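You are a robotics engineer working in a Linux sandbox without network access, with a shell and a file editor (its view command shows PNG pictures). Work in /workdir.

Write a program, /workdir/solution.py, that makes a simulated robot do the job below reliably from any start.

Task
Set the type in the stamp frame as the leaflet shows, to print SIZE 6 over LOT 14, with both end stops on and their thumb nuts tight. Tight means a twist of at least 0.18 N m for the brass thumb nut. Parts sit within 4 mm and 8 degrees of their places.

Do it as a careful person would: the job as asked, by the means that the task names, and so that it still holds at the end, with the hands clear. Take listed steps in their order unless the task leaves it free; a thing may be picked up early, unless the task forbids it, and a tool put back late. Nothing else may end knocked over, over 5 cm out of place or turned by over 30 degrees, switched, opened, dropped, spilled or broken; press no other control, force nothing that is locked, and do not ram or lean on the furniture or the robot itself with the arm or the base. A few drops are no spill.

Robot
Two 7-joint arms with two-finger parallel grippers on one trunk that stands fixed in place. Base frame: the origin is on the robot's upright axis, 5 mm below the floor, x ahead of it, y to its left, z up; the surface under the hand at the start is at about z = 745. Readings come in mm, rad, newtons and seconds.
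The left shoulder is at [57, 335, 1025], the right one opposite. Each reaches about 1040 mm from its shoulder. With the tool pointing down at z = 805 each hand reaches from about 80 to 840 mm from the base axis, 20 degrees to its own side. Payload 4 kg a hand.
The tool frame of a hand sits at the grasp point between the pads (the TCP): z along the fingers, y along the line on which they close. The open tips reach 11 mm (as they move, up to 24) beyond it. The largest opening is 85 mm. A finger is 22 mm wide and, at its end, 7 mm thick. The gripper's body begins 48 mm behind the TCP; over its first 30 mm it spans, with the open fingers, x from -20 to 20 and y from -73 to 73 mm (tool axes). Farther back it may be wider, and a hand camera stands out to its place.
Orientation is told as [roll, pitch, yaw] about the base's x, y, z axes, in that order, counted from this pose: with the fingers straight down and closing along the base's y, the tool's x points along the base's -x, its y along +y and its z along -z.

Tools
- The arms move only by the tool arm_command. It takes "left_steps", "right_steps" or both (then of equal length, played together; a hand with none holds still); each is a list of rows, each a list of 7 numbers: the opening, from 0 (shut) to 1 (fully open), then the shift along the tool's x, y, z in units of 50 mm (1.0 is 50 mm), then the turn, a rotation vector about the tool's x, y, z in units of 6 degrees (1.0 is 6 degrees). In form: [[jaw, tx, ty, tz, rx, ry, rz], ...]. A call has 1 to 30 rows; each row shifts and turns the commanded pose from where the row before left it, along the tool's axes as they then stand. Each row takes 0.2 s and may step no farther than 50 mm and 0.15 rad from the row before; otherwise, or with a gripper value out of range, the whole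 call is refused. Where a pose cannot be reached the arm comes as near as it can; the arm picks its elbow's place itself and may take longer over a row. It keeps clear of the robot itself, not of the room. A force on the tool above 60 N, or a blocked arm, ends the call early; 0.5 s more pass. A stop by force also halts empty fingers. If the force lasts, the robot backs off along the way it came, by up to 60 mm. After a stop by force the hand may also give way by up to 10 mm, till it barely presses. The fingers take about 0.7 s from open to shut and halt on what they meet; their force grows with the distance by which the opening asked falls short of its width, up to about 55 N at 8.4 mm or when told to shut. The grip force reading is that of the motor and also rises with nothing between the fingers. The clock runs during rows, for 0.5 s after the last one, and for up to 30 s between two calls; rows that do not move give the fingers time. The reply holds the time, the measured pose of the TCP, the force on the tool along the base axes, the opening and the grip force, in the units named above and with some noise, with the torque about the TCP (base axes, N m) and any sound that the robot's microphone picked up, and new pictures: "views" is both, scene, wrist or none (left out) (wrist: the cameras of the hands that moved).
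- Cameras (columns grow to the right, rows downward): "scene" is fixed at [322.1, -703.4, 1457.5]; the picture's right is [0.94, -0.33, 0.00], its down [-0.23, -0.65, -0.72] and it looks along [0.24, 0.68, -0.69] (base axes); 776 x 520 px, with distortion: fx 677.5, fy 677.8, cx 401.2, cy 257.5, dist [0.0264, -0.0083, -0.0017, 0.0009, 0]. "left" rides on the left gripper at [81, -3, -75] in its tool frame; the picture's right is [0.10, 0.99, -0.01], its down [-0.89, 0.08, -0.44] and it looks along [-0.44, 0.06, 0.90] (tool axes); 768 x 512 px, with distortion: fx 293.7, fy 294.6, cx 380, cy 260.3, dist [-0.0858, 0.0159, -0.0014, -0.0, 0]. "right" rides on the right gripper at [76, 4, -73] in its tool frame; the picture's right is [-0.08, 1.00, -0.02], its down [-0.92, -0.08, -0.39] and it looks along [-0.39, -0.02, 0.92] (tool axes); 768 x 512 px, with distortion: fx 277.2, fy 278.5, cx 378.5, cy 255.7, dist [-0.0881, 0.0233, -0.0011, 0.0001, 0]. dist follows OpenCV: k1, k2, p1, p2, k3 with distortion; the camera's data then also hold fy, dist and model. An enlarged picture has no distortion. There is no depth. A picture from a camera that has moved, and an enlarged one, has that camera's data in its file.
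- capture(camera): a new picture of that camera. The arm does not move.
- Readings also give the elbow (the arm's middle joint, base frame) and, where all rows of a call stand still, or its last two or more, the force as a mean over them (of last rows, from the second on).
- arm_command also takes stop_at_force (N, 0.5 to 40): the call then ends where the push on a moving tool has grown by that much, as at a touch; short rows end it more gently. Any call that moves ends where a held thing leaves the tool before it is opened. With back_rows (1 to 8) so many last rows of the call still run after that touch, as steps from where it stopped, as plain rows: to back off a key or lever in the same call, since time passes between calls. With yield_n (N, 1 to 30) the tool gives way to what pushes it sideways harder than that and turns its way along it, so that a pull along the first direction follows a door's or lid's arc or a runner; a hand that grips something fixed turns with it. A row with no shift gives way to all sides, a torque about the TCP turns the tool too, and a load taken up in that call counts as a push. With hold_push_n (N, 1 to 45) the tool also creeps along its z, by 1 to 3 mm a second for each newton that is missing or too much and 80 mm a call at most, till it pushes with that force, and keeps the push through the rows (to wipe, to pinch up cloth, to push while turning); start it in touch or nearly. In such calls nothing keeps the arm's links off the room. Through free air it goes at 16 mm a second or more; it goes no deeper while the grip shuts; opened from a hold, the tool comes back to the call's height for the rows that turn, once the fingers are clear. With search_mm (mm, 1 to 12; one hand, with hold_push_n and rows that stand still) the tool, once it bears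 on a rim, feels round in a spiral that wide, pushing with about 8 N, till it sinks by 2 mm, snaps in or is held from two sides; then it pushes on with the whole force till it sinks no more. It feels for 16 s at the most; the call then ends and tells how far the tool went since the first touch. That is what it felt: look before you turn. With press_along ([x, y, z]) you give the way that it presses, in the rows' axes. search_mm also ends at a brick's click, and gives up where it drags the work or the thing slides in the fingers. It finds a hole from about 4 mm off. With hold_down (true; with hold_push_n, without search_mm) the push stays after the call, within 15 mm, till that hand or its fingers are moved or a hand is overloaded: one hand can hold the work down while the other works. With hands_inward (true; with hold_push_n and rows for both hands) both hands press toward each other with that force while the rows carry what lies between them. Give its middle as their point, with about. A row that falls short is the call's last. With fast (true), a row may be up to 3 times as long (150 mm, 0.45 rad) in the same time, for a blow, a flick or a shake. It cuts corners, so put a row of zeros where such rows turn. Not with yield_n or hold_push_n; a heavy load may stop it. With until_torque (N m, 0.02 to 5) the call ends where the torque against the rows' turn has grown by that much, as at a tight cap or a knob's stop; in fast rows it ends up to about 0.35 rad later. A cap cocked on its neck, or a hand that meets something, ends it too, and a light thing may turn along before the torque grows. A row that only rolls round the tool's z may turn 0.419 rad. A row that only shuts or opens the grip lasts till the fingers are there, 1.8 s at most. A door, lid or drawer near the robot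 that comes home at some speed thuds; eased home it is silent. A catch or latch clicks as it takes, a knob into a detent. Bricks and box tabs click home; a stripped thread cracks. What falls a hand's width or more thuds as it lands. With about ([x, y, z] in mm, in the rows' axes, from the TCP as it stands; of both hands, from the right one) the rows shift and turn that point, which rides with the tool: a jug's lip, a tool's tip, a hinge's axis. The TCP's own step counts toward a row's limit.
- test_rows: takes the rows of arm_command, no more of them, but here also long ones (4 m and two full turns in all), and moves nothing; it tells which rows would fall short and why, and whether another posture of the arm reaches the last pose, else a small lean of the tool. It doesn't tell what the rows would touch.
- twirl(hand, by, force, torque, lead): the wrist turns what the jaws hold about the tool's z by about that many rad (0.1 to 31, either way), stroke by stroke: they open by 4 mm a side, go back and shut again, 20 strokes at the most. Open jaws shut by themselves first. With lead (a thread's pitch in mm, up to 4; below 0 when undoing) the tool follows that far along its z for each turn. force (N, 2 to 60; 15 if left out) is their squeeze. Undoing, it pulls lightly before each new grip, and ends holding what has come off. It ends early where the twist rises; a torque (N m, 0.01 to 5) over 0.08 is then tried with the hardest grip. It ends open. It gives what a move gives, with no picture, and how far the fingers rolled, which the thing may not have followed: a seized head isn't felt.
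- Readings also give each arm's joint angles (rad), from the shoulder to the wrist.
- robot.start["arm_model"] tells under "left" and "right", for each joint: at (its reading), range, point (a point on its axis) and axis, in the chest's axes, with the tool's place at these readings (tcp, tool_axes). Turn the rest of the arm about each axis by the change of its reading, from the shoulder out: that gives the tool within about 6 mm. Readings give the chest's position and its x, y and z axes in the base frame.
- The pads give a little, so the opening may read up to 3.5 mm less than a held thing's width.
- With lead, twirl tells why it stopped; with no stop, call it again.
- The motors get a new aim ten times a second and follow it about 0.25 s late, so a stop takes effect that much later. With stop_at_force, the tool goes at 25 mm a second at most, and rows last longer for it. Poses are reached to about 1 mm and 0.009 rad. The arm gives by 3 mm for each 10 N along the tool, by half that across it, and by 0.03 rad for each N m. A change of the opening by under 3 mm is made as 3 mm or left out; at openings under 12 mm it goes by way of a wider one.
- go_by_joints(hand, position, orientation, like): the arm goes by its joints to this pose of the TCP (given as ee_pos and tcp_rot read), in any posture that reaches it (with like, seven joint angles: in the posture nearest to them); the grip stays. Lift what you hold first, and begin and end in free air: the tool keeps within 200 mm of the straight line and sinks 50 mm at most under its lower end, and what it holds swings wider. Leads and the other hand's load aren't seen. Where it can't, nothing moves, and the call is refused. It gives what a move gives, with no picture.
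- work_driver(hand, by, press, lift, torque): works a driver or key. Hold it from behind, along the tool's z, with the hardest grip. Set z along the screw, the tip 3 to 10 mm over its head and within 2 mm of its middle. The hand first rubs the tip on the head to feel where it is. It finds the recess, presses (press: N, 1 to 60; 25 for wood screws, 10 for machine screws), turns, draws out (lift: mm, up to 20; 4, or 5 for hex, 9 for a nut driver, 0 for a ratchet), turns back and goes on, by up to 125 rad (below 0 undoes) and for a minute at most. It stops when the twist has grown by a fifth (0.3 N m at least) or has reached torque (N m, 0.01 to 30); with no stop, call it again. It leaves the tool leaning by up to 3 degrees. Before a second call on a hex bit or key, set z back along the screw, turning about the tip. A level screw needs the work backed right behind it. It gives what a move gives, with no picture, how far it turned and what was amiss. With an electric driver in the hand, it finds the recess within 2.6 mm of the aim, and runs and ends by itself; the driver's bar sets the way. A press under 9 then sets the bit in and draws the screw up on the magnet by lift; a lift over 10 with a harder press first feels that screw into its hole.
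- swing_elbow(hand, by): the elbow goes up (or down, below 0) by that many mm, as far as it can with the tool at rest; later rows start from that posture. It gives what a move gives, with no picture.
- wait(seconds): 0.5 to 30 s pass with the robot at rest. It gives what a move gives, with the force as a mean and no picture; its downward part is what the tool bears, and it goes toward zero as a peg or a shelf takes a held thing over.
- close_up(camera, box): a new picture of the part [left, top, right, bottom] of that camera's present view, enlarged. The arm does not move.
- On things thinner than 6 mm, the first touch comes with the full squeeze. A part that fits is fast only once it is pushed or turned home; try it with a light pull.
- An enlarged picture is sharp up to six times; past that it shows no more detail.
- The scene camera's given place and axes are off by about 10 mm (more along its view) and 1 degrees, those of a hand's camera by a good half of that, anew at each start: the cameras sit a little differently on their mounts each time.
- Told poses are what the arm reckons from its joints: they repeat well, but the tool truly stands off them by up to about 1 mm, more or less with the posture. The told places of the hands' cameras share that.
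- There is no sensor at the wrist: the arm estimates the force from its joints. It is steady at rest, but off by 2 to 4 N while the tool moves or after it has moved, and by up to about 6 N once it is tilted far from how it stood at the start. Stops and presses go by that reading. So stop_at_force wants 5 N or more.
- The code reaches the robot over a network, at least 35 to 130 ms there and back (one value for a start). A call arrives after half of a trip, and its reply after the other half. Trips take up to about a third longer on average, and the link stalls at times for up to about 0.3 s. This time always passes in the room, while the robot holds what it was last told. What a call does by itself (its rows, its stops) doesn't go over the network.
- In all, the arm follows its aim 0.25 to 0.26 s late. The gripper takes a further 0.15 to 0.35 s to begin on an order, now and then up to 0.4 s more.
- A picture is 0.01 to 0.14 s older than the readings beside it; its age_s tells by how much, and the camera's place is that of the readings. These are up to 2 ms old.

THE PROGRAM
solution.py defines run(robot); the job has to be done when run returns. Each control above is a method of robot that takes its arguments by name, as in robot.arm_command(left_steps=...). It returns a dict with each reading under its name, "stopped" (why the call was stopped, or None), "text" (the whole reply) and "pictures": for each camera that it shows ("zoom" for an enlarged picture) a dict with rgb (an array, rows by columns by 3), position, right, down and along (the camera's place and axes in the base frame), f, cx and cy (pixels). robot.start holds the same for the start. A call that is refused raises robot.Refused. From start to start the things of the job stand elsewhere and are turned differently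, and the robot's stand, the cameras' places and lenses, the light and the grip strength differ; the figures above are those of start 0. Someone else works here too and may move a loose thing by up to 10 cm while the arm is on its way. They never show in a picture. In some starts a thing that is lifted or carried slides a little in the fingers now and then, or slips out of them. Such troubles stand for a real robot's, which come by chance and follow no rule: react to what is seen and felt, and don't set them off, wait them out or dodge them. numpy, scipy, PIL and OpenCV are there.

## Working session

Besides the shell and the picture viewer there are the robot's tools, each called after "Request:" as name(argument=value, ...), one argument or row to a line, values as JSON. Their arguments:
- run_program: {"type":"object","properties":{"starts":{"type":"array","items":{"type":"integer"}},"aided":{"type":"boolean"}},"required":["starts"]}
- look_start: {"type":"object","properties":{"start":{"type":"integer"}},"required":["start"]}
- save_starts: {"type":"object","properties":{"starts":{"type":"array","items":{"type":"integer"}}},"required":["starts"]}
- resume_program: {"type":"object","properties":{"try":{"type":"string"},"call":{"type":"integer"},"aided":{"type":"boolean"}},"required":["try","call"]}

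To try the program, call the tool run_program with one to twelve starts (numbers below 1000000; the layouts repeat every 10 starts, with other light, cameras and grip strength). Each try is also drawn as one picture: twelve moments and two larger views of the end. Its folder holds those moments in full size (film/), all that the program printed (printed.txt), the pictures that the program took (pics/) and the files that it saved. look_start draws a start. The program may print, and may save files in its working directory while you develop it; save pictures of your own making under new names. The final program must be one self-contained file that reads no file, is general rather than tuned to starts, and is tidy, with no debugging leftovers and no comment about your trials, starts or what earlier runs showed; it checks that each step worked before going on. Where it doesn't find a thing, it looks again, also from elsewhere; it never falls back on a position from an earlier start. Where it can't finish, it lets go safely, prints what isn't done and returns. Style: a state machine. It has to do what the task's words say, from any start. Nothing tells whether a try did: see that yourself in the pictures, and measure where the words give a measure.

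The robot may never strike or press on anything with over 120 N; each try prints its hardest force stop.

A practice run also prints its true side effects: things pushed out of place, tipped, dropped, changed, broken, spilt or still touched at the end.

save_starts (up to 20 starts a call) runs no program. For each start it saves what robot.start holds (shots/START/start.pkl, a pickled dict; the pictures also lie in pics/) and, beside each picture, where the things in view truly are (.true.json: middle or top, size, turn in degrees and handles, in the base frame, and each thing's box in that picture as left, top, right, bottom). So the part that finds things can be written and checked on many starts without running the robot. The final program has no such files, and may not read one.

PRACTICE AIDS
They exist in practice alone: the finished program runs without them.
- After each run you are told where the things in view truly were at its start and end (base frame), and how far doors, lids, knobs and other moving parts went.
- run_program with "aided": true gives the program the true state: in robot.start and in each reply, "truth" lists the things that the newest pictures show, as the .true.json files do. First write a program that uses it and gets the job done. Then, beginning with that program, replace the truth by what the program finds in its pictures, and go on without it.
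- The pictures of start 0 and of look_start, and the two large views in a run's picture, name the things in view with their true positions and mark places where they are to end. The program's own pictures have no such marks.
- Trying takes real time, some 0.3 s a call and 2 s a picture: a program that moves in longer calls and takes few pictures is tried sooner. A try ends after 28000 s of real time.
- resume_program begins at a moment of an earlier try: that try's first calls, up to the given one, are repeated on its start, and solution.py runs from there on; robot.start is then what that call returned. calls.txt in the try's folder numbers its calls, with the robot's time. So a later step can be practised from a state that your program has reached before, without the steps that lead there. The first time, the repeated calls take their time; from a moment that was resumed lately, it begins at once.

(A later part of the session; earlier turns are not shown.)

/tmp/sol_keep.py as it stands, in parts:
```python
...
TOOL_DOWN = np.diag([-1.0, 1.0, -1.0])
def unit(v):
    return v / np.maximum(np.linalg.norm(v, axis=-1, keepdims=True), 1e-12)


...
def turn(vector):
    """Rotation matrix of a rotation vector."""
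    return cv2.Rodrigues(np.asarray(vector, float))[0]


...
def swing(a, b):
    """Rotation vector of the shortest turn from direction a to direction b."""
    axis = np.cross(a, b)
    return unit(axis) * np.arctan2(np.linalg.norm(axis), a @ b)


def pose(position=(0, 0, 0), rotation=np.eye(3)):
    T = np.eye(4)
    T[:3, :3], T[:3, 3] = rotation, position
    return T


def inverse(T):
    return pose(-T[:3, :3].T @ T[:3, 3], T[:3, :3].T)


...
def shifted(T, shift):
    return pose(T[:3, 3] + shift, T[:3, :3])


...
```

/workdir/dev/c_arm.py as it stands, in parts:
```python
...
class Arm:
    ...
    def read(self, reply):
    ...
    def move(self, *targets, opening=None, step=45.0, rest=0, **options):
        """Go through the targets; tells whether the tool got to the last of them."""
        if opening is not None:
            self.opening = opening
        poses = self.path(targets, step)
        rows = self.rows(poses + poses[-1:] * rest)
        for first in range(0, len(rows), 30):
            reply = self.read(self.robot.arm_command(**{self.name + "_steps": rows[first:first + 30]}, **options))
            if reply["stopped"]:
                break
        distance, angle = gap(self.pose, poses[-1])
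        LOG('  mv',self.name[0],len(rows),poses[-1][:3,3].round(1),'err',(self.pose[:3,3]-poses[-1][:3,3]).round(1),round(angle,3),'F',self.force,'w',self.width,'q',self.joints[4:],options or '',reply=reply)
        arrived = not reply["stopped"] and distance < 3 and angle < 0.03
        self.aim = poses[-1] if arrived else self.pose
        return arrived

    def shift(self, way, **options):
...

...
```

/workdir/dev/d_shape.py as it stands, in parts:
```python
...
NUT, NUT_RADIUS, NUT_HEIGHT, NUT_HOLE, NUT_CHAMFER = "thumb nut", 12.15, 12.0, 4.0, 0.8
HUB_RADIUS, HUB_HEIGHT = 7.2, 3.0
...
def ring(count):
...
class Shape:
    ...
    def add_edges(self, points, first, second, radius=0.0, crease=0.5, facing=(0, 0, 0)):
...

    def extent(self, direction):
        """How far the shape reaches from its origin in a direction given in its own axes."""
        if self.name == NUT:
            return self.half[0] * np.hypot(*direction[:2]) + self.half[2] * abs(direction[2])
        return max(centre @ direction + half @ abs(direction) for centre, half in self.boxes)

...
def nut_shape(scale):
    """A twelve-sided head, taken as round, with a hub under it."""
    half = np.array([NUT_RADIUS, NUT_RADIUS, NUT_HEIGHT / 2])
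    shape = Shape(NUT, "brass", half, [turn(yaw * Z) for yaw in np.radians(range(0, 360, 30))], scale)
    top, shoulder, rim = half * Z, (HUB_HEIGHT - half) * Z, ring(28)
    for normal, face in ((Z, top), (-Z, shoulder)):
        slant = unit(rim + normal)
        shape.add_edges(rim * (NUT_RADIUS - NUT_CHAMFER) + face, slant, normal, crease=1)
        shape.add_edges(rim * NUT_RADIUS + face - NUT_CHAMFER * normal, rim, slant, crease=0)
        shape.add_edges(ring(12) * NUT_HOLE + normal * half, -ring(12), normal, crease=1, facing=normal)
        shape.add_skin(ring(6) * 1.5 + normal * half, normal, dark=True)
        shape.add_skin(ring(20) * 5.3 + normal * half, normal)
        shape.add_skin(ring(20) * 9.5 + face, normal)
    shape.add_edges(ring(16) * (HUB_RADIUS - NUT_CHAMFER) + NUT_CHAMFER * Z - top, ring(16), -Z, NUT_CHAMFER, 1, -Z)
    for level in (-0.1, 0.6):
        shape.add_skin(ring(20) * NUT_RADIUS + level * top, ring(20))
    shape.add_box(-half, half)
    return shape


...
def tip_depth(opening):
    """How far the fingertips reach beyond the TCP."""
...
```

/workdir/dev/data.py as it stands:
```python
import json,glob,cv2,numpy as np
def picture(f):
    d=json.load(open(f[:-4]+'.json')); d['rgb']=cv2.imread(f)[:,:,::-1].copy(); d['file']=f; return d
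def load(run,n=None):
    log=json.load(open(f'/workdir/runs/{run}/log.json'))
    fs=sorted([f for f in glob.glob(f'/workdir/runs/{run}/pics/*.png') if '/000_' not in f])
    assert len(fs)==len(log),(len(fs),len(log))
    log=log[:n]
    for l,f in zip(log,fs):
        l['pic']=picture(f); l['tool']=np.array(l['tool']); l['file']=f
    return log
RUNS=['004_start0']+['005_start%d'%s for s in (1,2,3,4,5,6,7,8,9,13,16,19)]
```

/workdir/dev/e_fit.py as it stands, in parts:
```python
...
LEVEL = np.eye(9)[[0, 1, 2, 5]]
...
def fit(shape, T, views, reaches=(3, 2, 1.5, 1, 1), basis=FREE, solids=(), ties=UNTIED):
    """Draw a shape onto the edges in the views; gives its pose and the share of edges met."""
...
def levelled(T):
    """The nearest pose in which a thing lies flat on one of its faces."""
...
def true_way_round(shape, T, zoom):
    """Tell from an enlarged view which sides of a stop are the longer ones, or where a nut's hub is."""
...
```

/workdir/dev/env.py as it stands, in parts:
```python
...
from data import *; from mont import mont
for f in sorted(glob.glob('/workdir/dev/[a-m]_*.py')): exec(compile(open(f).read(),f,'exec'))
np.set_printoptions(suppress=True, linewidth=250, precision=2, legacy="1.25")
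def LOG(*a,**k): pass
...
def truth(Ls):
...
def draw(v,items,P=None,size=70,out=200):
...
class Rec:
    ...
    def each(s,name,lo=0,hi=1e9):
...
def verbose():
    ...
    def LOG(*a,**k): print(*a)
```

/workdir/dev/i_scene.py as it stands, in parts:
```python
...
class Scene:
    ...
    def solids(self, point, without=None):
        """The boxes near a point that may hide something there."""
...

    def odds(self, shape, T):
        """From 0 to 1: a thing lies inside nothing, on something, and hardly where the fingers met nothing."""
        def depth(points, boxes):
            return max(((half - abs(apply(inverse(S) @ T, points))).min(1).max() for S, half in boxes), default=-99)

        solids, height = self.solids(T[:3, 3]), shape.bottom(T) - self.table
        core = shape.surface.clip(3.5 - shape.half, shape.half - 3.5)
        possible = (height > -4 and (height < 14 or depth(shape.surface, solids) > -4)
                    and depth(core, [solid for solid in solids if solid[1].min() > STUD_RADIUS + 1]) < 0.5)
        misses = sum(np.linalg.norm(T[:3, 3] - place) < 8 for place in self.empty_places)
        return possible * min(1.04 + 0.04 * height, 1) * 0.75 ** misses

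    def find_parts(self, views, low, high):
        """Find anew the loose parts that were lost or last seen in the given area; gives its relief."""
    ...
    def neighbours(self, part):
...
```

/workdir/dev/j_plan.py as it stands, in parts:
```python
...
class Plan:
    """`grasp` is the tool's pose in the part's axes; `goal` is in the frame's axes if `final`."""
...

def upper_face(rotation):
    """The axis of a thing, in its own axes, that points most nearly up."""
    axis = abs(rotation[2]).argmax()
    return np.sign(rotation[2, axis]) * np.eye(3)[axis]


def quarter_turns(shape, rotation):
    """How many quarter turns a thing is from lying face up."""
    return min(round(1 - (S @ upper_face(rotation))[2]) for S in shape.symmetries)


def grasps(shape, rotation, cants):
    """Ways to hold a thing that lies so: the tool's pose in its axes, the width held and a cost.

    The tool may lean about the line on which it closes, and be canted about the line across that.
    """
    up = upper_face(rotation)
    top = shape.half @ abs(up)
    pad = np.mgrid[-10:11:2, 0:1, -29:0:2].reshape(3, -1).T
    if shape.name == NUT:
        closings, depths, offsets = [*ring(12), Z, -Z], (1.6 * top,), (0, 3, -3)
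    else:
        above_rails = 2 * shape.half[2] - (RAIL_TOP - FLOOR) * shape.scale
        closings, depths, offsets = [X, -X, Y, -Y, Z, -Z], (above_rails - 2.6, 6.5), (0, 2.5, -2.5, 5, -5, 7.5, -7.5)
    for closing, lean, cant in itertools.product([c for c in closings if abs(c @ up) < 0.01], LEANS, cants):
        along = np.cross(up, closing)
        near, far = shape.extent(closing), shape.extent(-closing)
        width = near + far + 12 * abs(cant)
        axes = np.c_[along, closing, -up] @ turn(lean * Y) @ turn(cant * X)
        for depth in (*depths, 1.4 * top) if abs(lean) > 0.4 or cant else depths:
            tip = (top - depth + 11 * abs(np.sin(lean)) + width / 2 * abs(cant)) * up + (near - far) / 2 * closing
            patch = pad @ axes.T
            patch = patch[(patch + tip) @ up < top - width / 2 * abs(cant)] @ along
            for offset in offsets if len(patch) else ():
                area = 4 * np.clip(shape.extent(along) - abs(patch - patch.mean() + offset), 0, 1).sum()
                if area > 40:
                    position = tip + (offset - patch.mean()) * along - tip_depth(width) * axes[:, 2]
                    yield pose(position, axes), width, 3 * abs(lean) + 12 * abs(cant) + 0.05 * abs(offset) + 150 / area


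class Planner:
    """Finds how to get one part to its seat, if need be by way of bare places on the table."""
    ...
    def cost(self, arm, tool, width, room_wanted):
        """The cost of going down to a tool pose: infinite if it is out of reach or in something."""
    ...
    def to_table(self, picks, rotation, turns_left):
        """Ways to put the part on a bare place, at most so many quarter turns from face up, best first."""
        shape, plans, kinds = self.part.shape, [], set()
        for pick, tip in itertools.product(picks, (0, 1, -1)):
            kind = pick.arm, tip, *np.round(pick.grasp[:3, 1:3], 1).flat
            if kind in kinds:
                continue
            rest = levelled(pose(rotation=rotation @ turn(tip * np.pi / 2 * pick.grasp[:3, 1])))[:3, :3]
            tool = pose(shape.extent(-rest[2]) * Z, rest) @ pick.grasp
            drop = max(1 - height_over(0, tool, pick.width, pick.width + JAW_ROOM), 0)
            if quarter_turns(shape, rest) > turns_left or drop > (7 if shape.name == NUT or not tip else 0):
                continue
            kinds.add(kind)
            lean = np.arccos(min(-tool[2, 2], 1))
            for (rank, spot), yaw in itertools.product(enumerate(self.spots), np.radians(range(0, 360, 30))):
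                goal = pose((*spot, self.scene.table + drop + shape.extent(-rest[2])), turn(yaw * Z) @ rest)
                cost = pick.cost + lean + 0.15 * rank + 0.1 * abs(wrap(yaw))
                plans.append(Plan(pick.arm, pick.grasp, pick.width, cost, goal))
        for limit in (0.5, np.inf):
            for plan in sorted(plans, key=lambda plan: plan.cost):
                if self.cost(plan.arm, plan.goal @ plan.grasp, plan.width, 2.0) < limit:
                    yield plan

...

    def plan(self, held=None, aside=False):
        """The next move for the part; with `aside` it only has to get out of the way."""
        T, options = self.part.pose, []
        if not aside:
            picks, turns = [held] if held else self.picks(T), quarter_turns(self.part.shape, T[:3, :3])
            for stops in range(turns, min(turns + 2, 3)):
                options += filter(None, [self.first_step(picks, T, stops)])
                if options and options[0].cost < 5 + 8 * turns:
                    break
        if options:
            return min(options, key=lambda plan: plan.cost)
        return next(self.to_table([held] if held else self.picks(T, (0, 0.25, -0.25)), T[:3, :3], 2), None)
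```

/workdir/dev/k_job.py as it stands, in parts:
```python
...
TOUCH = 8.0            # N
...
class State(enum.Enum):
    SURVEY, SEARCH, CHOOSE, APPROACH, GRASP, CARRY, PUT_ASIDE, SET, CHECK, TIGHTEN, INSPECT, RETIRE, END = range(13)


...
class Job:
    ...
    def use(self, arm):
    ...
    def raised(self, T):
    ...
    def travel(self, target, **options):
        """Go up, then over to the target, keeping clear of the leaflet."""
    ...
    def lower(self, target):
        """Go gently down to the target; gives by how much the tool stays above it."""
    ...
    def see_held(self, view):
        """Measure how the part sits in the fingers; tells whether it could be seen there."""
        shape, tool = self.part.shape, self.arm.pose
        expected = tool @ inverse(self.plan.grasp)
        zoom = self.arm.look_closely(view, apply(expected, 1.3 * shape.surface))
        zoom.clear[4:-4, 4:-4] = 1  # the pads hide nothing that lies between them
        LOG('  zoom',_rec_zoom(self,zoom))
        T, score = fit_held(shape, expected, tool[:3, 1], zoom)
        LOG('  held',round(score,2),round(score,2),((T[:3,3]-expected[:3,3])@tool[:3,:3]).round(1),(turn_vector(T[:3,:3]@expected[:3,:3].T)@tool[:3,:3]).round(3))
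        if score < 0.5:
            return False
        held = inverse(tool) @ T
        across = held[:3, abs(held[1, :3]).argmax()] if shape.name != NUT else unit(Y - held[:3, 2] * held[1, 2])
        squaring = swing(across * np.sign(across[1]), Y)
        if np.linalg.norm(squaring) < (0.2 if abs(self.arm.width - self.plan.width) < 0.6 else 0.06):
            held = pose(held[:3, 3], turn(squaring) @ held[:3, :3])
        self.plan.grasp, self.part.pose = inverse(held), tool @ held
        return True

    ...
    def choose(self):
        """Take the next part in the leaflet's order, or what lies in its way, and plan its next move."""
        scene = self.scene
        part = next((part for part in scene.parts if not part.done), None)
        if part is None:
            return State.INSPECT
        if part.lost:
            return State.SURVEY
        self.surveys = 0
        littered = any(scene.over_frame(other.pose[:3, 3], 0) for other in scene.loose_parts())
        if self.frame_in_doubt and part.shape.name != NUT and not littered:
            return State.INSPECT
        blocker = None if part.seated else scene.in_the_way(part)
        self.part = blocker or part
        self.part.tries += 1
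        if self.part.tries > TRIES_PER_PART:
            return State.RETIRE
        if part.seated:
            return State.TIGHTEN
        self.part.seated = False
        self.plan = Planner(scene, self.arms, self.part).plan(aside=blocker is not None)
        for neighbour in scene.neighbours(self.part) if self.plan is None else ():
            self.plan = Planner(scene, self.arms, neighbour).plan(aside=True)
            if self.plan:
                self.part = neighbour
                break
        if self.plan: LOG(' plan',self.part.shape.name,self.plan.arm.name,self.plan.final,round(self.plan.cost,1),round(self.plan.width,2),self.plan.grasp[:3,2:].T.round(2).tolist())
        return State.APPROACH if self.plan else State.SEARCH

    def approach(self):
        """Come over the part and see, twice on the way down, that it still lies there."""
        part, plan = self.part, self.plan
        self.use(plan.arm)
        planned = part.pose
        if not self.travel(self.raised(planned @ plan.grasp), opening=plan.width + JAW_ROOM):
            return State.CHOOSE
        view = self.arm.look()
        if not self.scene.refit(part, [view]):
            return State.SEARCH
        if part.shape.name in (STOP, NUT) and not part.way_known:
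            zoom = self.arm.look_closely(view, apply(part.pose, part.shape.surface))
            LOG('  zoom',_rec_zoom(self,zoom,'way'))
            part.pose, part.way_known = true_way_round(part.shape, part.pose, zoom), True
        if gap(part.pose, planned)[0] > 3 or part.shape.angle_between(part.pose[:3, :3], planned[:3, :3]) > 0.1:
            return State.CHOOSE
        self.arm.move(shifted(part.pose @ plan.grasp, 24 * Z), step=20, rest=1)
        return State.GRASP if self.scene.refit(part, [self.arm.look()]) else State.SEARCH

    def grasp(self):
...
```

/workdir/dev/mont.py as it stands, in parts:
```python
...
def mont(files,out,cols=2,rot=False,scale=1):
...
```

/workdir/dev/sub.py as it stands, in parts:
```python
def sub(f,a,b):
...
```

Request:
run_program(
  starts=[20,21,22,23,25,29],
  aided=true,
)

```text
start 20: the program ran to its end; ended at 789 s after 486 calls; force stops 0; side effects: none; picture: runs/018_start20/film.png
truly, at the start (base frame, mm): stamp frame middle [558.0, 12.0, 770.0], turned -88.0 degrees; letter s block middle [678.0, -339.0, 765.0], turned 113.0 degrees; letter i block middle [456.0, 116.0, 757.0], turned 155.0 degrees; letter z block middle [433.0, 49.0, 757.0], turned 27.0 degrees; letter e block middle [799.0, 149.0, 757.0], turned 173.0 degrees; wide spacer middle [836.0, 228.0, 755.0], turned 87.0 degrees; figure six block middle [411.0, -153.0, 757.0], turned 68.0 degrees; letter l block middle [737.0, 110.0, 765.0], turned -10.0 degrees; letter o block middle [689.0, -36.0, 757.0], turned 147.0 degrees; letter t block middle [699.0, 39.0, 757.0], turned -177.0 degrees; narrow spacer middle [746.0, -15.0, 755.0], turned 106.0 degrees; figure one block middle [711.0, 269.0, 765.0], turned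 42.0 degrees; figure four block middle [444.0, -46.0, 757.0], turned -81.0 degrees; end stop middle [775.0, 281.0, 762.0], turned 8.0 degrees; end stop middle [497.0, -342.0, 755.0], turned -90.0 degrees; brass thumb nut middle [751.0, 182.0, 758.0], turned -99.0 degrees
truly, at the end (base frame, mm): 
SIZE 6 over LOT 14 is set and both nuts are tight.

start 21: the program ran to its end; ended at 1024 s after 605 calls; force stops 0; side effects: none; picture: runs/018_start21/film.png
truly, at the start (base frame, mm): stamp frame middle [544.0, -19.0, 770.0], turned -90.0 degrees; letter s block middle [876.0, -205.0, 757.0], turned -65.0 degrees; letter i block middle [650.0, 3.0, 757.0], turned 33.0 degrees; letter z block middle [739.0, -162.0, 765.0], turned -13.0 degrees; letter e block middle [697.0, 232.0, 765.0], turned 92.0 degrees; wide spacer middle [618.0, 315.0, 763.0], turned 52.0 degrees; figure six block middle [715.0, 38.0, 757.0], turned 5.0 degrees; letter l block middle [657.0, 85.0, 757.0], turned -24.0 degrees; letter o block middle [494.0, 184.0, 757.0], turned -157.0 degrees; letter t block middle [582.0, 155.0, 762.0], turned -54.0 degrees; narrow spacer middle [652.0, -62.0, 755.0], turned 12.0 degrees; figure one block middle [694.0, 315.0, 765.0], turned -88.0 degrees; figure four block middle [769.0, -251.0, 765.0], turned -64.0 degrees; end stop middle [771.0, 161.0, 763.0], turned 127.0 degrees; end stop middle [537.0, -328.0, 755.0], turned -177.0 degrees; brass thumb nut middle [662.0, 309.0, 759.0], turned -36.0 degrees
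truly, at the end (base frame, mm): 
Not done: thumb nut, thumb nut

start 22: the program ran to its end; ended at 1184 s after 640 calls; force stops 0; side effects: none; picture: runs/018_start22/film.png
truly, at the start (base frame, mm): stamp frame middle [519.0, 59.0, 759.0], turned -157.0 degrees; letter s block middle [731.0, 83.0, 745.0], turned -89.0 degrees; letter i block middle [548.0, -170.0, 753.0], turned -155.0 degrees; letter z block middle [714.0, -80.0, 753.0], turned -56.0 degrees; letter e block middle [739.0, 264.0, 753.0], turned -38.0 degrees; wide spacer middle [455.0, 194.0, 743.0], turned -82.0 degrees; figure six block middle [679.0, 107.0, 745.0], turned -145.0 degrees; letter l block middle [506.0, 322.0, 745.0], turned -65.0 degrees; letter o block middle [628.0, -232.0, 753.0], turned 76.0 degrees; letter t block middle [752.0, 137.0, 745.0], turned 67.0 degrees; narrow spacer middle [762.0, 33.0, 743.0], turned 26.0 degrees; figure one block middle [703.0, 360.0, 753.0], turned -134.0 degrees; figure four block middle [848.0, -215.0, 745.0], turned 176.0 degrees; end stop middle [712.0, 9.0, 743.0], turned 79.0 degrees; end stop middle [410.0, -286.0, 743.0], turned -7.0 degrees; brass thumb nut middle [372.0, 236.0, 739.0], turned -17.0 degrees
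truly, at the end (base frame, mm): 
Not done: thumb nut, thumb nut

start 23: the program ran to its end; ended at 1163 s after 671 calls; force stops 0; side effects: none; picture: runs/018_start23/film.png
truly, at the start (base frame, mm): stamp frame middle [593.0, 96.0, 767.0], turned -82.0 degrees; letter s block middle [725.0, 105.0, 754.0], turned -81.0 degrees; letter i block middle [729.0, -9.0, 754.0], turned 22.0 degrees; letter z block middle [584.0, -277.0, 754.0], turned 96.0 degrees; letter e block middle [600.0, 348.0, 762.0], turned 39.0 degrees; wide spacer middle [733.0, 52.0, 753.0], turned -89.0 degrees; figure six block middle [633.0, 240.0, 762.0], turned 67.0 degrees; letter l block middle [828.0, 364.0, 754.0], turned -58.0 degrees; letter o block middle [405.0, 20.0, 754.0], turned -140.0 degrees; letter t block middle [682.0, 374.0, 762.0], turned 88.0 degrees; narrow spacer middle [774.0, -180.0, 753.0], turned 110.0 degrees; figure one block middle [724.0, 154.0, 754.0], turned -176.0 degrees; figure four block middle [824.0, -195.0, 754.0], turned -7.0 degrees; end stop middle [430.0, 231.0, 753.0], turned -122.0 degrees; end stop middle [392.0, -48.0, 753.0], turned 158.0 degrees; brass thumb nut middle [526.0, 322.0, 756.0], turned 47.0 degrees
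truly, at the end (base frame, mm): stamp frame middle [593.0, 96.0, 767.0], turned -82.0 degrees; letter s block middle [725.0, 105.0, 754.0], turned -81.0 degrees; letter i block middle [389.0, 136.0, 754.0], turned -58.0 degrees; letter z block middle [584.0, -277.0, 754.0], turned 96.0 degrees; letter e block middle [600.0, 348.0, 762.0], turned 39.0 degrees; wide spacer middle [342.0, 285.0, 753.0], turned -106.0 degrees; figure six block middle [633.0, 240.0, 762.0], turned 67.0 degrees; letter l block middle [828.0, 364.0, 754.0], turned -58.0 degrees; letter o block middle [405.0, 20.0, 754.0], turned -140.0 degrees; letter t block middle [682.0, 374.0, 762.0], turned 88.0 degrees; narrow spacer middle [420.0, -150.0, 753.0], turned 77.0 degrees; figure one block middle [724.0, 154.0, 754.0], turned -176.0 degrees; end stop middle [430.0, 231.0, 753.0], turned -122.0 degrees; end stop middle [392.0, -48.0, 753.0], turned 158.0 degrees; brass thumb nut middle [436.0, 345.0, 749.0], turned -55.0 degrees; brass thumb nut middle [465.0, 90.0, 749.0], turned -23.0 degrees
Not done: thumb nut

start 25: the program ran to its end; ended at 668 s after 286 calls; force stops 0; side effects: none; picture: runs/018_start25/film.png
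truly, at the start (base frame, mm): stamp frame middle [518.0, 16.0, 761.0], turned -30.0 degrees; letter s block middle [675.0, 8.0, 749.0], turned -54.0 degrees; letter i block middle [453.0, 155.0, 749.0], turned 92.0 degrees; letter z block middle [574.0, 127.0, 757.0], turned -66.0 degrees; letter e block middle [576.0, 198.0, 757.0], turned -28.0 degrees; wide spacer middle [664.0, -184.0, 755.0], turned 63.0 degrees; figure six block middle [711.0, 254.0, 757.0], turned -55.0 degrees; letter l block middle [781.0, -36.0, 749.0], turned -74.0 degrees; letter o block middle [565.0, -254.0, 754.0], turned 56.0 degrees; letter t block middle [717.0, 348.0, 749.0], turned -71.0 degrees; narrow spacer middle [631.0, -249.0, 755.0], turned -114.0 degrees; figure one block middle [820.0, 266.0, 749.0], turned -135.0 degrees; figure four block middle [533.0, -169.0, 749.0], turned -80.0 degrees; end stop middle [686.0, 187.0, 755.0], turned -112.0 degrees; end stop middle [728.0, -233.0, 755.0], turned 73.0 degrees; brass thumb nut middle [500.0, 245.0, 743.0], turned 27.0 degrees
truly, at the end (base frame, mm): stamp frame middle [518.0, 16.0, 761.0], turned -30.0 degrees; letter s block middle [675.0, 8.0, 749.0], turned -54.0 degrees; letter i block middle [543.0, -33.0, 757.0], turned 66.0 degrees; letter z block middle [421.0, -90.0, 749.0], turned -66.0 degrees; letter e block middle [576.0, 198.0, 757.0], turned -28.0 degrees; wide spacer middle [664.0, -184.0, 755.0], turned 63.0 degrees; figure six block middle [711.0, 254.0, 757.0], turned -55.0 degrees; letter l block middle [781.0, -36.0, 749.0], turned -74.0 degrees; letter o block middle [565.0, -254.0, 754.0], turned 56.0 degrees; letter t block middle [717.0, 348.0, 749.0], turned -71.0 degrees; narrow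 spacer middle [631.0, -249.0, 755.0], turned -114.0 degrees; figure one block middle [820.0, 266.0, 749.0], turned -135.0 degrees; figure four block middle [533.0, -169.0, 749.0], turned -80.0 degrees; end stop middle [686.0, 187.0, 755.0], turned -112.0 degrees; end stop middle [728.0, -233.0, 755.0], turned 73.0 degrees; brass thumb nut middle [500.0, 245.0, 743.0], turned 27.0 degrees
Not done: I, wide spacer, narrow spacer, thumb nut, thumb nut

start 29: the program ran to its end; ended at 977 s after 534 calls; force stops 0; side effects: none; picture: runs/018_start29/film.png
truly, at the start (base frame, mm): stamp frame middle [479.0, 57.0, 754.0], turned -178.0 degrees; letter s block middle [643.0, -53.0, 750.0], turned 80.0 degrees; letter i block middle [647.0, 138.0, 742.0], turned -25.0 degrees; letter z block middle [711.0, 107.0, 742.0], turned 31.0 degrees; letter e block middle [763.0, 341.0, 750.0], turned 22.0 degrees; wide spacer middle [816.0, 340.0, 746.0], turned 27.0 degrees; figure six block middle [838.0, -218.0, 742.0], turned 173.0 degrees; letter l block middle [614.0, 65.0, 742.0], turned 153.0 degrees; letter o block middle [449.0, 200.0, 742.0], turned -161.0 degrees; letter t block middle [721.0, 45.0, 742.0], turned -171.0 degrees; narrow spacer middle [787.0, -281.0, 740.0], turned 169.0 degrees; figure one block middle [655.0, -1.0, 742.0], turned 88.0 degrees; figure four block middle [432.0, -218.0, 742.0], turned -108.0 degrees; end stop middle [629.0, 393.0, 748.0], turned 2.0 degrees; end stop middle [436.0, -153.0, 740.0], turned 118.0 degrees; brass thumb nut middle [741.0, 233.0, 744.0], turned 152.0 degrees
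truly, at the end (base frame, mm): stamp frame middle [479.0, 57.0, 754.0], turned -178.0 degrees; letter s block middle [643.0, -53.0, 750.0], turned 80.0 degrees; letter i block middle [346.0, 180.0, 742.0], turned 11.0 degrees; letter z block middle [711.0, 107.0, 742.0], turned 31.0 degrees; letter e block middle [763.0, 341.0, 750.0], turned 22.0 degrees; wide spacer middle [420.0, 301.0, 740.0], turned -108.0 degrees; figure six block middle [838.0, -218.0, 742.0], turned 173.0 degrees; letter l block middle [614.0, 65.0, 742.0], turned 153.0 degrees; letter o block middle [449.0, 200.0, 742.0], turned -161.0 degrees; letter t block middle [721.0, 45.0, 742.0], turned -171.0 degrees; narrow spacer middle [360.0, -75.0, 740.0], turned 10.0 degrees; figure one block middle [655.0, -1.0, 742.0], turned 88.0 degrees; figure four block middle [432.0, -218.0, 742.0], turned -108.0 degrees; end stop middle [629.0, 393.0, 748.0], turned 2.0 degrees; end stop middle [436.0, -153.0, 740.0], turned 118.0 degrees; brass thumb nut middle [741.0, 233.0, 744.0], turned 152.0 degrees
Not done: thumb nut, thumb nut
```

```bash
cd /workdir && sed -i "s/r)\[:75\]/r)[:56]/" dev/short.sh; sh dev/short.sh 018_start25 | sed 's/SEARCH/S/' | cut -c1-150; for s in 21; do echo "=== $s"; sh dev/short.sh 018_start$s | grep -E "nut|mv" | sed 's/thumb nut //g; s/SEARCH/S/' | cut -c1-170 ; done; grep -h UNWOUND runs/018*/log.txt
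```

```text
0 #0 SURVEY None pool [T,0.97,[717,348,748],1.0,6,0.98,[710,254,756],1.0,I,0.9
79 #14 I L T 1.9 29.98  DROP3 11
100 #16 S I pool [I,0.91,[454,141,743],-0.0,I,0.91,[454,141,743],0.0,thum
127 #21 I L STAGE 11.7 22.48 
145 #25 S I pool [I,0.91,[420,-89,743],0.0,I,0.89,[420,-89,743],-0.0,I,0.
173 #30 I R STAGE 10.0 29.98 
196 #35 I R T 1.6 29.98  DROP7 11
205 #37 S I pool [I,0.74,[542,-34,758],-0.0,I,0.73,[542,-34,758],-0.0,I,0
233 #42 I R STAGE 1.6 22.48  REFIT I 0.59 0.34 [539.3 -30. 757.7] [0.1 0.5 0.] 0.026
243 #43 S I pool [I,0.82,[542,-34,758],0.0,I,0.82,[542,-34,758],-0.0,I,0.
269 #48 S I pool [I,0.7,[542,-34,758],0.0,I,0.7,[542,-34,758],-0.0,I,0.67
295 #53 S I pool [I,0.72,[542,-34,757],-0.0,I,0.71,[542,-34,757],-0.0,I,0
322 #58 S I pool [I,0.73,[542,-34,758],0.1,I,0.72,[542,-34,757],0.0,I,0.7
351 #63 S I pool [I,0.68,[542,-34,758],-0.0,I,0.68,[542,-34,758],-0.0,I,0
382 #68 S I pool [I,0.78,[573,124,742],-0.0,I,0.68,[542,-34,758],-0.0,I,0
413 #73 INSPECT I
430 #77 Z L STAGE 1.0 20.14 
450 #82 I L STAGE 15.2 22.48  REFIT I 0.49 0.81 [572.6 124.2 742.4] [-0.3 -0.1 0.] 0.007 REFIT I 0.47 0.77 [573.5 124.5 742.4] [0.9 0.3 0.] 0.002
457 #84 S I pool [E,0.96,[576,198,757],1.0,I,0.86,[541,-35,757],0.0,I,0.7
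484 #89 S I pool [I,0.82,[541,-35,758],-0.0,I,0.53,[541,-35,757],-0.0,I,0
512 #94 S I pool [I,0.86,[541,-35,757],0.0,I,0.85,[541,-35,757],-0.0,I,0.
549 #99 S I pool [I,0.87,[542,-34,758],0.0,I,0.87,[542,-35,758],-0.0,I,0.
578 #104 S I pool [I,0.86,[541,-35,757],-0.0,I,0.84,[541,-35,757],0.0,I,0.
610 #109 S I pool [I,0.87,[541,-35,757],0.0,I,0.87,[541,-35,757],0.0,I,0.6
641 #114 S I pool [I,0.81,[541,-34,758],-0.0,I,0.56,[542,-34,758],0.0,I,0.
670 #119 RETIRE I
 456 #84   mv l 6 [575.5 126.4 766.4] err [ 0.3 -1.5  2.9] 0.009 F [0.3 1.3 2.3] w 32.0 {'stop_at_force': 8.0} {'stopped': "stopped in row 6 (left han
=== 21
383 #86 L T 1.1 25.55  way[0.93 0.77] 1.0 w-1.25 DROP6 14
394 #89 S pool [T,1.01,[582,156,761],1.0,1,0.97,[694,315,764],1.0,E,0.9
408 #94 L T 0.8 25.55  way[0.96 0.77] 1.0 w-1.25 DROP4 11
420 #97 S pool [1,1.0,[694,315,764],1.0,E,0.96,[698,232,764],1.0,thum,0
433 #102 L T 0.8 25.55  way[0.85 0.94] 1.0
441 #104 L STAGE 1.0 25.55  w0.85
454 #108 S pool [O,1.01,[493,186,756],1.0,O,1.01,[493,186,756],1.0,thum,
479 #113 L STAGE 2.2 25.55  way[0.98 0.88] -1.0
497 #118 S pool [O,1.03,[493,186,756],1.0,O,1.03,[493,186,756],1.0,thum,
524 #123 L STAGE 2.2 25.55  way[0.98 0.88] -1.0 w-1.25
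543 #128 S pool [O,1.03,[493,186,756],1.0,O,1.03,[493,186,756],1.0,thum,
564 #133 L STAGE 2.4 25.55  way[0.96 0.88] -1.0 w0.45
582 #138 S pool [O,1.03,[493,186,756],1.0,O,0.95,[493,186,756],1.0,thum,
606 #143 L STAGE 2.3 25.55  way[0.99 0.88] -1.0 w0.45
623 #148 S pool [O,0.99,[493,186,756],1.0,O,0.99,[493,186,756],1.0,thum,
652 #153 L STAGE 2.3 25.55  way[0.99 0.87] -1.0 w0.45
670 #158 S pool [O,1.01,[493,186,756],1.0,O,1.01,[493,186,756],1.0,thum,
696 #163 L STAGE 2.7 25.55  way[0.99 0.89] -1.0 w0.45
713 #168 S pool [O,1.0,[493,186,756],1.0,O,1.0,[493,186,756],1.0,thum,0.
744 #173 L STAGE 2.2 25.55  way[0.99 0.89] -1.0 w0.45
761 #178 S pool [O,1.01,[493,186,756],1.0,O,1.01,[493,186,756],1.0,thum,
785 #183 L STAGE 2.9 25.55  way[0.99 0.89] -1.0 w0.45
802 #188 S pool [O,0.97,[493,186,756],1.0,O,0.97,[493,186,756],1.0,thum,
826 #193 L STAGE 2.8 25.55  way[0.99 0.9] -1.0
844 #198 S pool [O,0.99,[493,186,756],1.0,O,0.99,[493,186,756],1.0,thum,
865 #203 L STAGE 2.0 25.55  way[0.99 0.9] -1.0 w-1.25
882 #208 S pool [O,0.99,[493,186,756],1.0,O,0.99,[493,186,756],1.0,thum,
904 #213 L STAGE 2.4 25.55  way[0.95 0.86] -1.0 w0.45
920 #218 S pool [O,0.99,[493,186,756],1.0,O,0.98,[493,186,756],1.0,thum,
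944 #223 L STAGE 2.8 25.55  way[1. 0.9] -1.0 REFIT 0.88 0.69 [465.4 284.8 751.1] [-0. -0.1 0.] 0.0 w-1.25
960 #228 S pool [O,1.0,[493,186,756],1.0,O,1.0,[493,186,756],1.0,thum,0.
973 #233 RETIRE thumb nut
 365 #80   mv r 7 [ 644.5 -232.   767.1] err [-0.7 -0.7  9.5] 0.007 F [ 1.9 -1.4  0.5] w 33.6 {'stop_at_force': 8.0} {'stopped': "stopped in row 7 (right hand): the force
 392 #89   mv l 6 [637.2 228.2 849.5] err [-0.7  1.4 -1.1] 0.006 F [ 1.8 -0.6  0.2] w 0.0  {'stopped': 'stopped in row 6 (left hand): the held thing left the tool
 842 #198   mv l 6 [463.9 285.7 772.6] err [ 1.5 -0.5 -1.2] 0.022 F [ 0.5 -1.2  2.1] w 25.6 {'stop_at_force': 8.0} {'stopped': "stopped in row 6 (left hand): the force on
```

```bash
cd /workdir && for s in 20 22 23 29; do echo "=== $s"; sh dev/short.sh 018_start$s | grep -E "nut" | grep -v SEARCH | sed -E 's/thumb nut //g; s/ 2[0-9]\.[0-9]+ / /' | cut -c1-100 | head -12 ; done; cat > /tmp/a.py <<'E'
exec(open('dev/env.py').read())
ims=[]
for run,n0,name in (('018_start25',42,'I'),('018_start25',104,'I')):
  R=Rec(run)
  for n,job,args in R.each('find_parts',n0,n0):
    job.scene.find_parts(*args); p=[p for p in job.scene.parts if p.shape.name==name][0]
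    print(inverse(job.scene.frame_pose)@p.pose)
    for v in args[0]: ims.append(draw(v,[(p.shape,p.pose)],p.pose[:3,3],100,240))
mont(ims,'v/a.png',5)
E
python /tmp/a.py
```

```text
=== 20
444 #103 L T 1.7  way[0.9 0.8] 1.0 w0.49 DROP8 11
471 #111 L T 2.3  way[0.95 0.79] 1.0 w0.49 DROP2 6
496 #119 L T 0.8  way[0.85 0.75] 1.0 w-0.81 DROP4 7
521 #127 L T 2.4  way[0.89 0.78] 0.9
538 #133 R T 1.0  way[0.96 0.77] 1.0 w0.69 DROP5 13
570 #141 R T 3.3  way[0.94 0.75] 1.0 w0.69 DROP5 12
602 #149 L STAGE 10.4  way[0.94 0.79] 1.0 w0.49
621 #155 L T 1.4  w0.49 DROP3 9
644 #162 L T 1.8  way[0.96 0.77] 1.0 REFIT 0.27 0.06 [479.2 210. 751.] [-0.8 -0.3 0.] 0.0
667 #170 L T 2.7  way[0.87 0.77] 1.0
699 #178 INSPECT thumb nut
713 #182 RETIRE thumb nut
=== 22
399 #85 R T 1.2  way[0.95 0.75] 1.0 w0.38 DROP11 14
451 #98 R STAGE 1.9  way[0.99 0.92] -1.0 w0.38
491 #108 R STAGE 1.9  way[0.98 0.91] -1.0 w0.38
530 #118 L STAGE 2.0  way[0.99 0.9] -1.0 w-0.82
578 #128 L T 4.1  way[0.89 0.77] 1.0 w-0.62 DROP6 14
610 #136 L T 2.0  way[0.97 0.77] 1.0 w-0.82 DROP9 17
679 #149 R STAGE 10.3  way[0.79 0.85] -0.0
694 #151 R STAGE 1.8  w-1.32
742 #160 L STAGE 0.6 12.9  way[0.98 0.98] 0.0
752 #162 L STAGE 0.8 12.9  REFIT 0.7 0.71 [407.1 227.8 745.] [2.9 1.8 0.] 0.017
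759 #163 L STAGE 1.1  w-1.32
795 #172 L STAGE 1.1 12.9  way[0.99 0.99] 0.0
=== 23
488 #99 L T 2.2  way[0.95 0.78] 1.0 w0.39 DROP6 9
518 #107 L T 1.3  way[0.97 0.77] 1.0 w0.39 DROP2 5
555 #115 L STAGE 2.0  way[0.8 0.85] -0.9
564 #117 L T 3.2  w0.39 DROP6 8
587 #124 L T 2.4  way[0.97 0.8] 0.9 w-1.21
607 #130 L T 0.9  way[0.93 0.76] 1.0 w-1.21 DROP6 10
630 #138 L T 0.8  way[0.92 1.] 1.0
640 #140 L STAGE 0.7  w0.39
698 #154 L STAGE 1.9  way[0.99 0.9] -1.0 w-1.21
745 #164 L STAGE 2.1  way[0.95 0.85] -1.0 w0.39
787 #174 L STAGE 1.9  way[0.98 0.88] -1.0
841 #189 L STAGE 2.4  way[0.94 0.86] -1.0 w-1.21
=== 29
408 #89 L T 0.9  way[0.95 0.77] 1.0 w-0.33 DROP5 8
443 #97 L STAGE 1.5  REFIT 0.7 0.47 [588. 18.9 736.3] [-0.1 0.1 0.] 0.0
479 #103 L STAGE 2.5  way[0.87 0.8] -1.0 w-1.03
547 #118 L STAGE 1.8  way[0.99 0.9] -1.0
588 #128 L STAGE 2.0  way[0.97 0.9] -1.0 w-1.43
636 #138 L STAGE 2.3  way[0.99 0.9] -1.0
741 #163 L STAGE 1.9  way[0.92 0.84] -1.0 w0.67
784 #173 L STAGE 3.2  way[0.92 0.89] -1.0 w0.67
822 #183 L STAGE 1.8  way[1. 0.9] -1.0 w-1.43
866 #193 L STAGE 2.9  way[0.99 0.88] -1.0
913 #208 RETIRE thumb nut
[[ -0.     0.03  -1.    41.65]
 [ -0.    -1.    -0.03 -29.64]
 [ -1.    -0.     0.    19.93]
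 [  0.     0.     0.     1.  ]]
[[  0.    -0.99  -0.11  45.96]
 [  0.    -0.11   0.99 -31.2 ]
 [ -1.    -0.     0.    19.52]
 [  0.     0.     0.     1.  ]]
```

View /workdir/v/a.png

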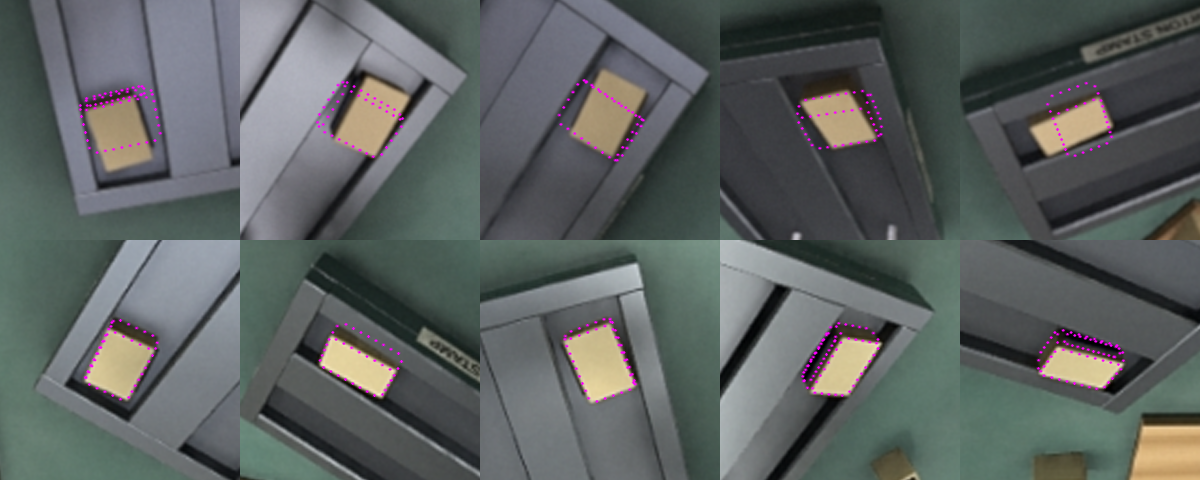

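```bash
cd /workdir && cat > /tmp/e.py <<'E'
exec(open('/workdir/dev/sub.py').read())
f='j_plan.py'
sub(f,'''def upper_face(rotation):
    """The axis of a thing, in its own axes, that points most nearly up."""
    axis = abs(rotation[2]).argmax()
    return np.sign(rotation[2, axis]) * np.eye(3)[axis]


''','')
sub(f,"(S @ upper_face(rotation))[2]","(S @ shape.face(rotation[2]))[2]")
sub(f,'''    up = upper_face(rotation)
    top = shape.half @ abs(up)
''','''    up = shape.face(rotation[2])
    top = min(shape.extent(up), shape.extent(-up))
''')
sub(f,'''        closings, depths, offsets = [*ring(12), Z, -Z], (1.6 * top,), (0, 3, -3)
''','''        closings = ring(12) if up[2] else [np.cross(up, Z), np.cross(Z, up), Z, -Z]
        depths, offsets = (1.6 * top,), (0, 3, -3)
''')
sub(f,'''            rest = levelled(pose(rotation=rotation @ turn(tip * np.pi / 2 * pick.grasp[:3, 1])))[:3, :3]
''','''            closing = shape.face(pick.grasp[:3, 1])
            up = shape.face(rotation[2] - closing * (closing @ rotation[2]))
            rest = turn(swing(rotation @ up, Z)) @ rotation @ turn(tip * np.pi / 2 * closing)
''')
sub(f,'''    def plan(self, held''','''    def drag(self):
        """How to draw a hemmed-in part, with the shut fingertips on its top, to where it can be taken."""
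        shape, T = self.part.shape, self.part.pose
        touch = T[:3, 3] + (shape.extent(T[2, :3]) + tip_depth(0)) * Z
        for length, direction in itertools.product((15, 30), ring(8) @ self.scene.frame_pose[:3, :3].T):
            goals = [shifted(T, share * length * direction) for share in (0.3, 0.6, 1)]
            if all(self.scene.odds(shape, goal, self.part) for goal in goals) and all(map(self.picks, goals[1:])):
                options = [inverse(T) @ pose(touch, turn(yaw * Z) @ TOOL_DOWN) for yaw in np.radians(range(0, 360, 15))]
                plans = [Plan(arm, grasp, 0, sum(self.cost(arm, S @ grasp, 0, 4) for S in (T, goals[-1])), goals[-1])
                         for arm in self.arms for grasp in options]
                if min(plan.cost for plan in plans) < np.inf:
                    return min(plans, key=lambda plan: plan.cost)
        return None

    def plan(self, held''')
f='d_shape.py'
sub(f,'''    def extent(self''','''    def face(self, direction):
        """The normal of the face that looks most nearly in a direction, both in the shape's own axes."""
        axis = abs(direction).argmax()
        return unit(direction * ((1, 1, 0) if self.name == NUT and axis < 2 else np.eye(3)[axis]))

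    def extent(self''')
sub(f,'''    shape.add_edges(ring(16) * (HUB_RADIUS - NUT_CHAMFER) + NUT_CHAMFER * Z - top, ring(16), -Z, NUT_CHAMFER, 1, -Z)
''','''    hub = rim * (HUB_RADIUS - NUT_CHAMFER) + NUT_CHAMFER * Z - top
    shape.add_edges(hub, rim, -Z, NUT_CHAMFER, crease=0.7, facing=unit(0.6 * rim - Z))
''')
f='i_scene.py'
sub(f,"def odds(self, shape, T):","def odds(self, shape, T, without=None):")
sub(f,"solids, height = self.solids(T[:3, 3]),","solids, height = self.solids(T[:3, 3], without),")
f='c_arm.py'
sub(f,'''        arrived = not reply["stopped"] and distance < 3 and angle < 0.03
        self.aim = poses[-1] if arrived else self.pose
''','''        arrived = not reply["stopped"] and distance < 7 and angle < 0.05
        self.aim = poses[-1] if arrived and distance < 2.5 and angle < 0.025 else self.pose
''')
f='k_job.py'
sub(f,"APPROACH, GRASP, CARRY, PUT_ASIDE, SET, CHECK, TIGHTEN, INSPECT, RETIRE, END = range(13)","DRAG, APPROACH, GRASP, CARRY, PUT_ASIDE, SET, CHECK, TIGHTEN, INSPECT, RETIRE, END = range(14)")
s=open('/workdir/dev/'+f).read()
a,b=s.index('        for neighbour in scene.neighbours'),s.index('    def approach(self)')
s=s[:a]+'''        if self.plan: LOG(' plan',self.part.shape.name,self.plan.arm.name,self.plan.final,round(self.plan.cost,1),round(self.plan.width,2),self.plan.grasp[:3,2:].T.round(2).tolist())
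        return State.APPROACH if self.plan else State.MAKE_ROOM

    def make_room(self):
        """Where the fingers have no room, put a loose neighbour aside or draw the part out into the open."""
        part = self.part
        for neighbour in self.scene.neighbours(part):
            self.plan = Planner(self.scene, self.arms, neighbour).plan(aside=True)
            if self.plan:
                self.part = neighbour
                return State.APPROACH
        plan = Planner(self.scene, self.arms, part).drag()
        if plan:
            self.use(plan.arm)
            tool = part.pose @ plan.grasp
            if self.travel(self.raised(tool), opening=0.0) and 0.5 < self.lower(shifted(tool, -5 * Z)) < 9:
                self.arm.shift(plan.goal[:3, 3] - part.pose[:3, 3], step=2, hold_push_n=TOUCH)
                part.pose = plan.goal
        return State.SEARCH

'''+s[b:]
s=s.replace("DRAG, APPROACH","MAKE_ROOM, APPROACH")
s=s.replace('''        across = held[:3, abs(held[1, :3]).argmax()] if shape.name != NUT else unit(Y - held[:3, 2] * held[1, 2])
        squaring = swing(across * np.sign(across[1]), Y)
''','''        squaring = swing(held[:3, :3] @ shape.face(held[1, :3]), Y)
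''')
open('/workdir/dev/'+f,'w').write(s)
E
python /tmp/e.py; cat > /tmp/a.py <<'E'
exec(open('dev/env.py').read())
for run,lo,hi in (('018_start21',104,125),('018_start22',149,175),('018_start29',97,104),('018_start25',104,104)):
  R=Rec(run)
  for n,job,args in R.each('plan',lo,hi):
    t0=time.time(); P=Planner(job.scene,job.arms,job.part); p=P.plan() or P.drag()
    print(run,n,job.part.pose[2,:3],p and (p.arm.name,round(p.cost,1),p.width,p.goal[2,:3],p.goal[:3,3],(job.part.pose@p.grasp)[2,2],(p.goal@p.grasp)[2,2]),round(time.time()-t0))
verbose()
for run in ('018_start22','018_start29','018_start23'):
  R=Rec(run)
  for n,job,args in list(R.each('way'))[:14 if run[-1]=='2' else 4]:
    tr=[t for k in (n-1,n-2) for t in R.truth.get(k,[]) if 'nut' in t['name'] and np.linalg.norm(t['centre']-job.part.pose[:3,3])<10]
    print(n,[(t['tilt']) for t in tr[:1]],end=''); true_way_round(job.part.shape,job.part.pose,args[0])
lk=likeness
def likeness(sh,T,v,so=(),strict=False):
    if strict: print(T[:3,3].round(),T[2,:3].round(1),T[0,:3].round(1),round(fit(sh,T,v,(1,),LEVEL,so)[1],2),round(lk(sh,T,v,so),2),round(lk(sh,T,v,so,True),2),job.scene.odds(sh,T)) if job.scene.odds(sh,T) and lk(sh,T,v,so)>.3 else 0
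    return lk(sh,T,v,so,strict)
for n,job,args in Rec('018_start25').each('find_parts',42,42): job.scene.find_parts(*args)
E
python /tmp/a.py | sed 's/array//g' | cut -c1-170
```

```text
018_start21 104 [ 0.  0. -1.] ('left', 1.0, 25.55232384238626, ([ 0.,  0., -1.]), ([405.  , 240.  , 750.79]), -1.0000000000000002, -1.0000000000000002) 2
018_start21 113 [ 0. -0. -1.] ('left', 2.2, 25.552323842386258, ([ 0., -0., -1.]), ([465.  , 285.  , 750.79]), -1.0000000000000002, -1.0000000000000002) 3
018_start21 123 [-0. -0. -1.] ('left', 2.2, 25.552323842386258, ([-0., -0., -1.]), ([465.  , 285.  , 750.79]), -1.0000000000000002, -1.0000000000000002) 3
018_start22 149 [-0.  1. -0.] ('right', 10.2, 29.12089975460657, ([0.2 , 0.98, 0.  ]), ([405.  , 225.  , 744.78]), -0.7936865909812723, -0.8275263883376804) 1
018_start22 151 [-0. -1. -0.] ('right', 1.8, 26.12089975460657, ([-0., -1., -0.]), ([405.  , 225.  , 744.78]), -0.9999999999999999, -0.9999999999999999) 2
018_start22 160 [0. 1. 0.] ('left', 0.6, 12.899209755361268, ([0., 1., 0.]), ([405.  , 225.  , 744.78]), -0.9999999999999999, -0.9999999999999999) 2
018_start22 162 [ 0. -1. -0.] ('left', 0.8, 12.899209755361268, ([ 0., -1., -0.]), ([405.  , 225.  , 744.78]), -0.9999999999999999, -0.9999999999999999) 2
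018_start22 163 [ 0. -1. -0.] ('left', 1.5, 26.12089975460657, ([ 0., -1., -0.]), ([405.  , 225.  , 744.78]), -0.9999999999999999, -0.9999999999999999) 2
018_start22 172 [-0.  1.  0.] ('left', 1.1, 12.899209755361268, ([-0.,  1.,  0.]), ([405.  , 225.  , 744.78]), -0.9999999999999999, -0.9999999999999999) 2
018_start22 174 [-0. -1. -0.] ('left', 0.8, 12.899209755361268, ([-0., -1., -0.]), ([405.  , 225.  , 744.78]), -0.9999999999999999, -0.9999999999999999) 2
018_start29 97 [ 0.  0. -1.] ('left', 1.5, 24.233647543861334, ([ 0.,  0., -1.]), ([525.  , 270.  , 735.57]), -0.9999999999999997, -0.9999999999999997) 1
018_start29 103 [-0.12  0.02 -0.99] ('left', 2.5, 24.233647543861334, ([-0., -0., -1.]), ([525.  , 270.  , 735.59]), -0.9981805388739138, -0.984807753012208) 2
018_start25 104 [-1. -0.  0.] ('left', 1.1, 0, ([-1., -0.,  0.]), ([528.63, -26.88, 757.58]), -1.0000000000000004, -1.0000000000000004) 4
87 []  way [0.95 0.7 ] 1.0
100 []  way [0.99 0.92] -1.0
110 []  way [0.98 0.91] -1.0
120 []  way [0.98 0.9 ] -1.0
130 []  way [0.89 0.71] 1.0
138 []  way [0.97 0.72] 1.0
151 []  way [0.87 0.71] -0.0
162 []  way [0.98 0.72] 0.0
174 []  way [0.99 0.73] 0.0
185 []  way [0.98 0.71] 0.0
195 []  way [1.03 0.7 ] -0.0
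205 []  way [0.98 0.74] -0.0
215 []  way [0.82 0.66] -0.0
239 []  way [1.04 0.71] -0.0
91 []  way [0.95 0.71] 1.0
105 []  way [0.86 0.8 ] -1.0
120 []  way [0.99 0.9 ] -1.0
130 []  way [0.97 0.9 ] -1.0
101 []  way [0.95 0.72] 1.0
109 []  way [0.97 0.72] 1.0
117 []  way [0.75 0.85] -0.9
126 []  way [0.97 0.74] 0.9
[542. -34. 758.] [-1. -0. -0.] [-0.   0.9 -0.4] 0.69 0.69 0.1 1.0
[539. -30. 758.] [-1. -0.  0.] [-0.  -0.5 -0.9] 0.5 0.33 0.25 1.0
[540. -37. 758.] [ 0. -0. -1.] [ 0.3  0.9 -0. ] 0.39 0.65 0.0 1.0
[542. -34. 758.] [-1.  0.  0.] [-0.  -0.9  0.4] 0.68 0.56 0.0 1.0
  faces I [0.07 0.13 0.08]
pool [('I', 0.74, ([542, -34, 758]), -0.0), ('I', 0.73, ([542, -34, 758]), -0.0), ('I', 0.59, ([542, -34, 758]), 0.0), ('I', 0.59, ([542, -34, 758]), 0.0), ('I', 0.28, ([
```

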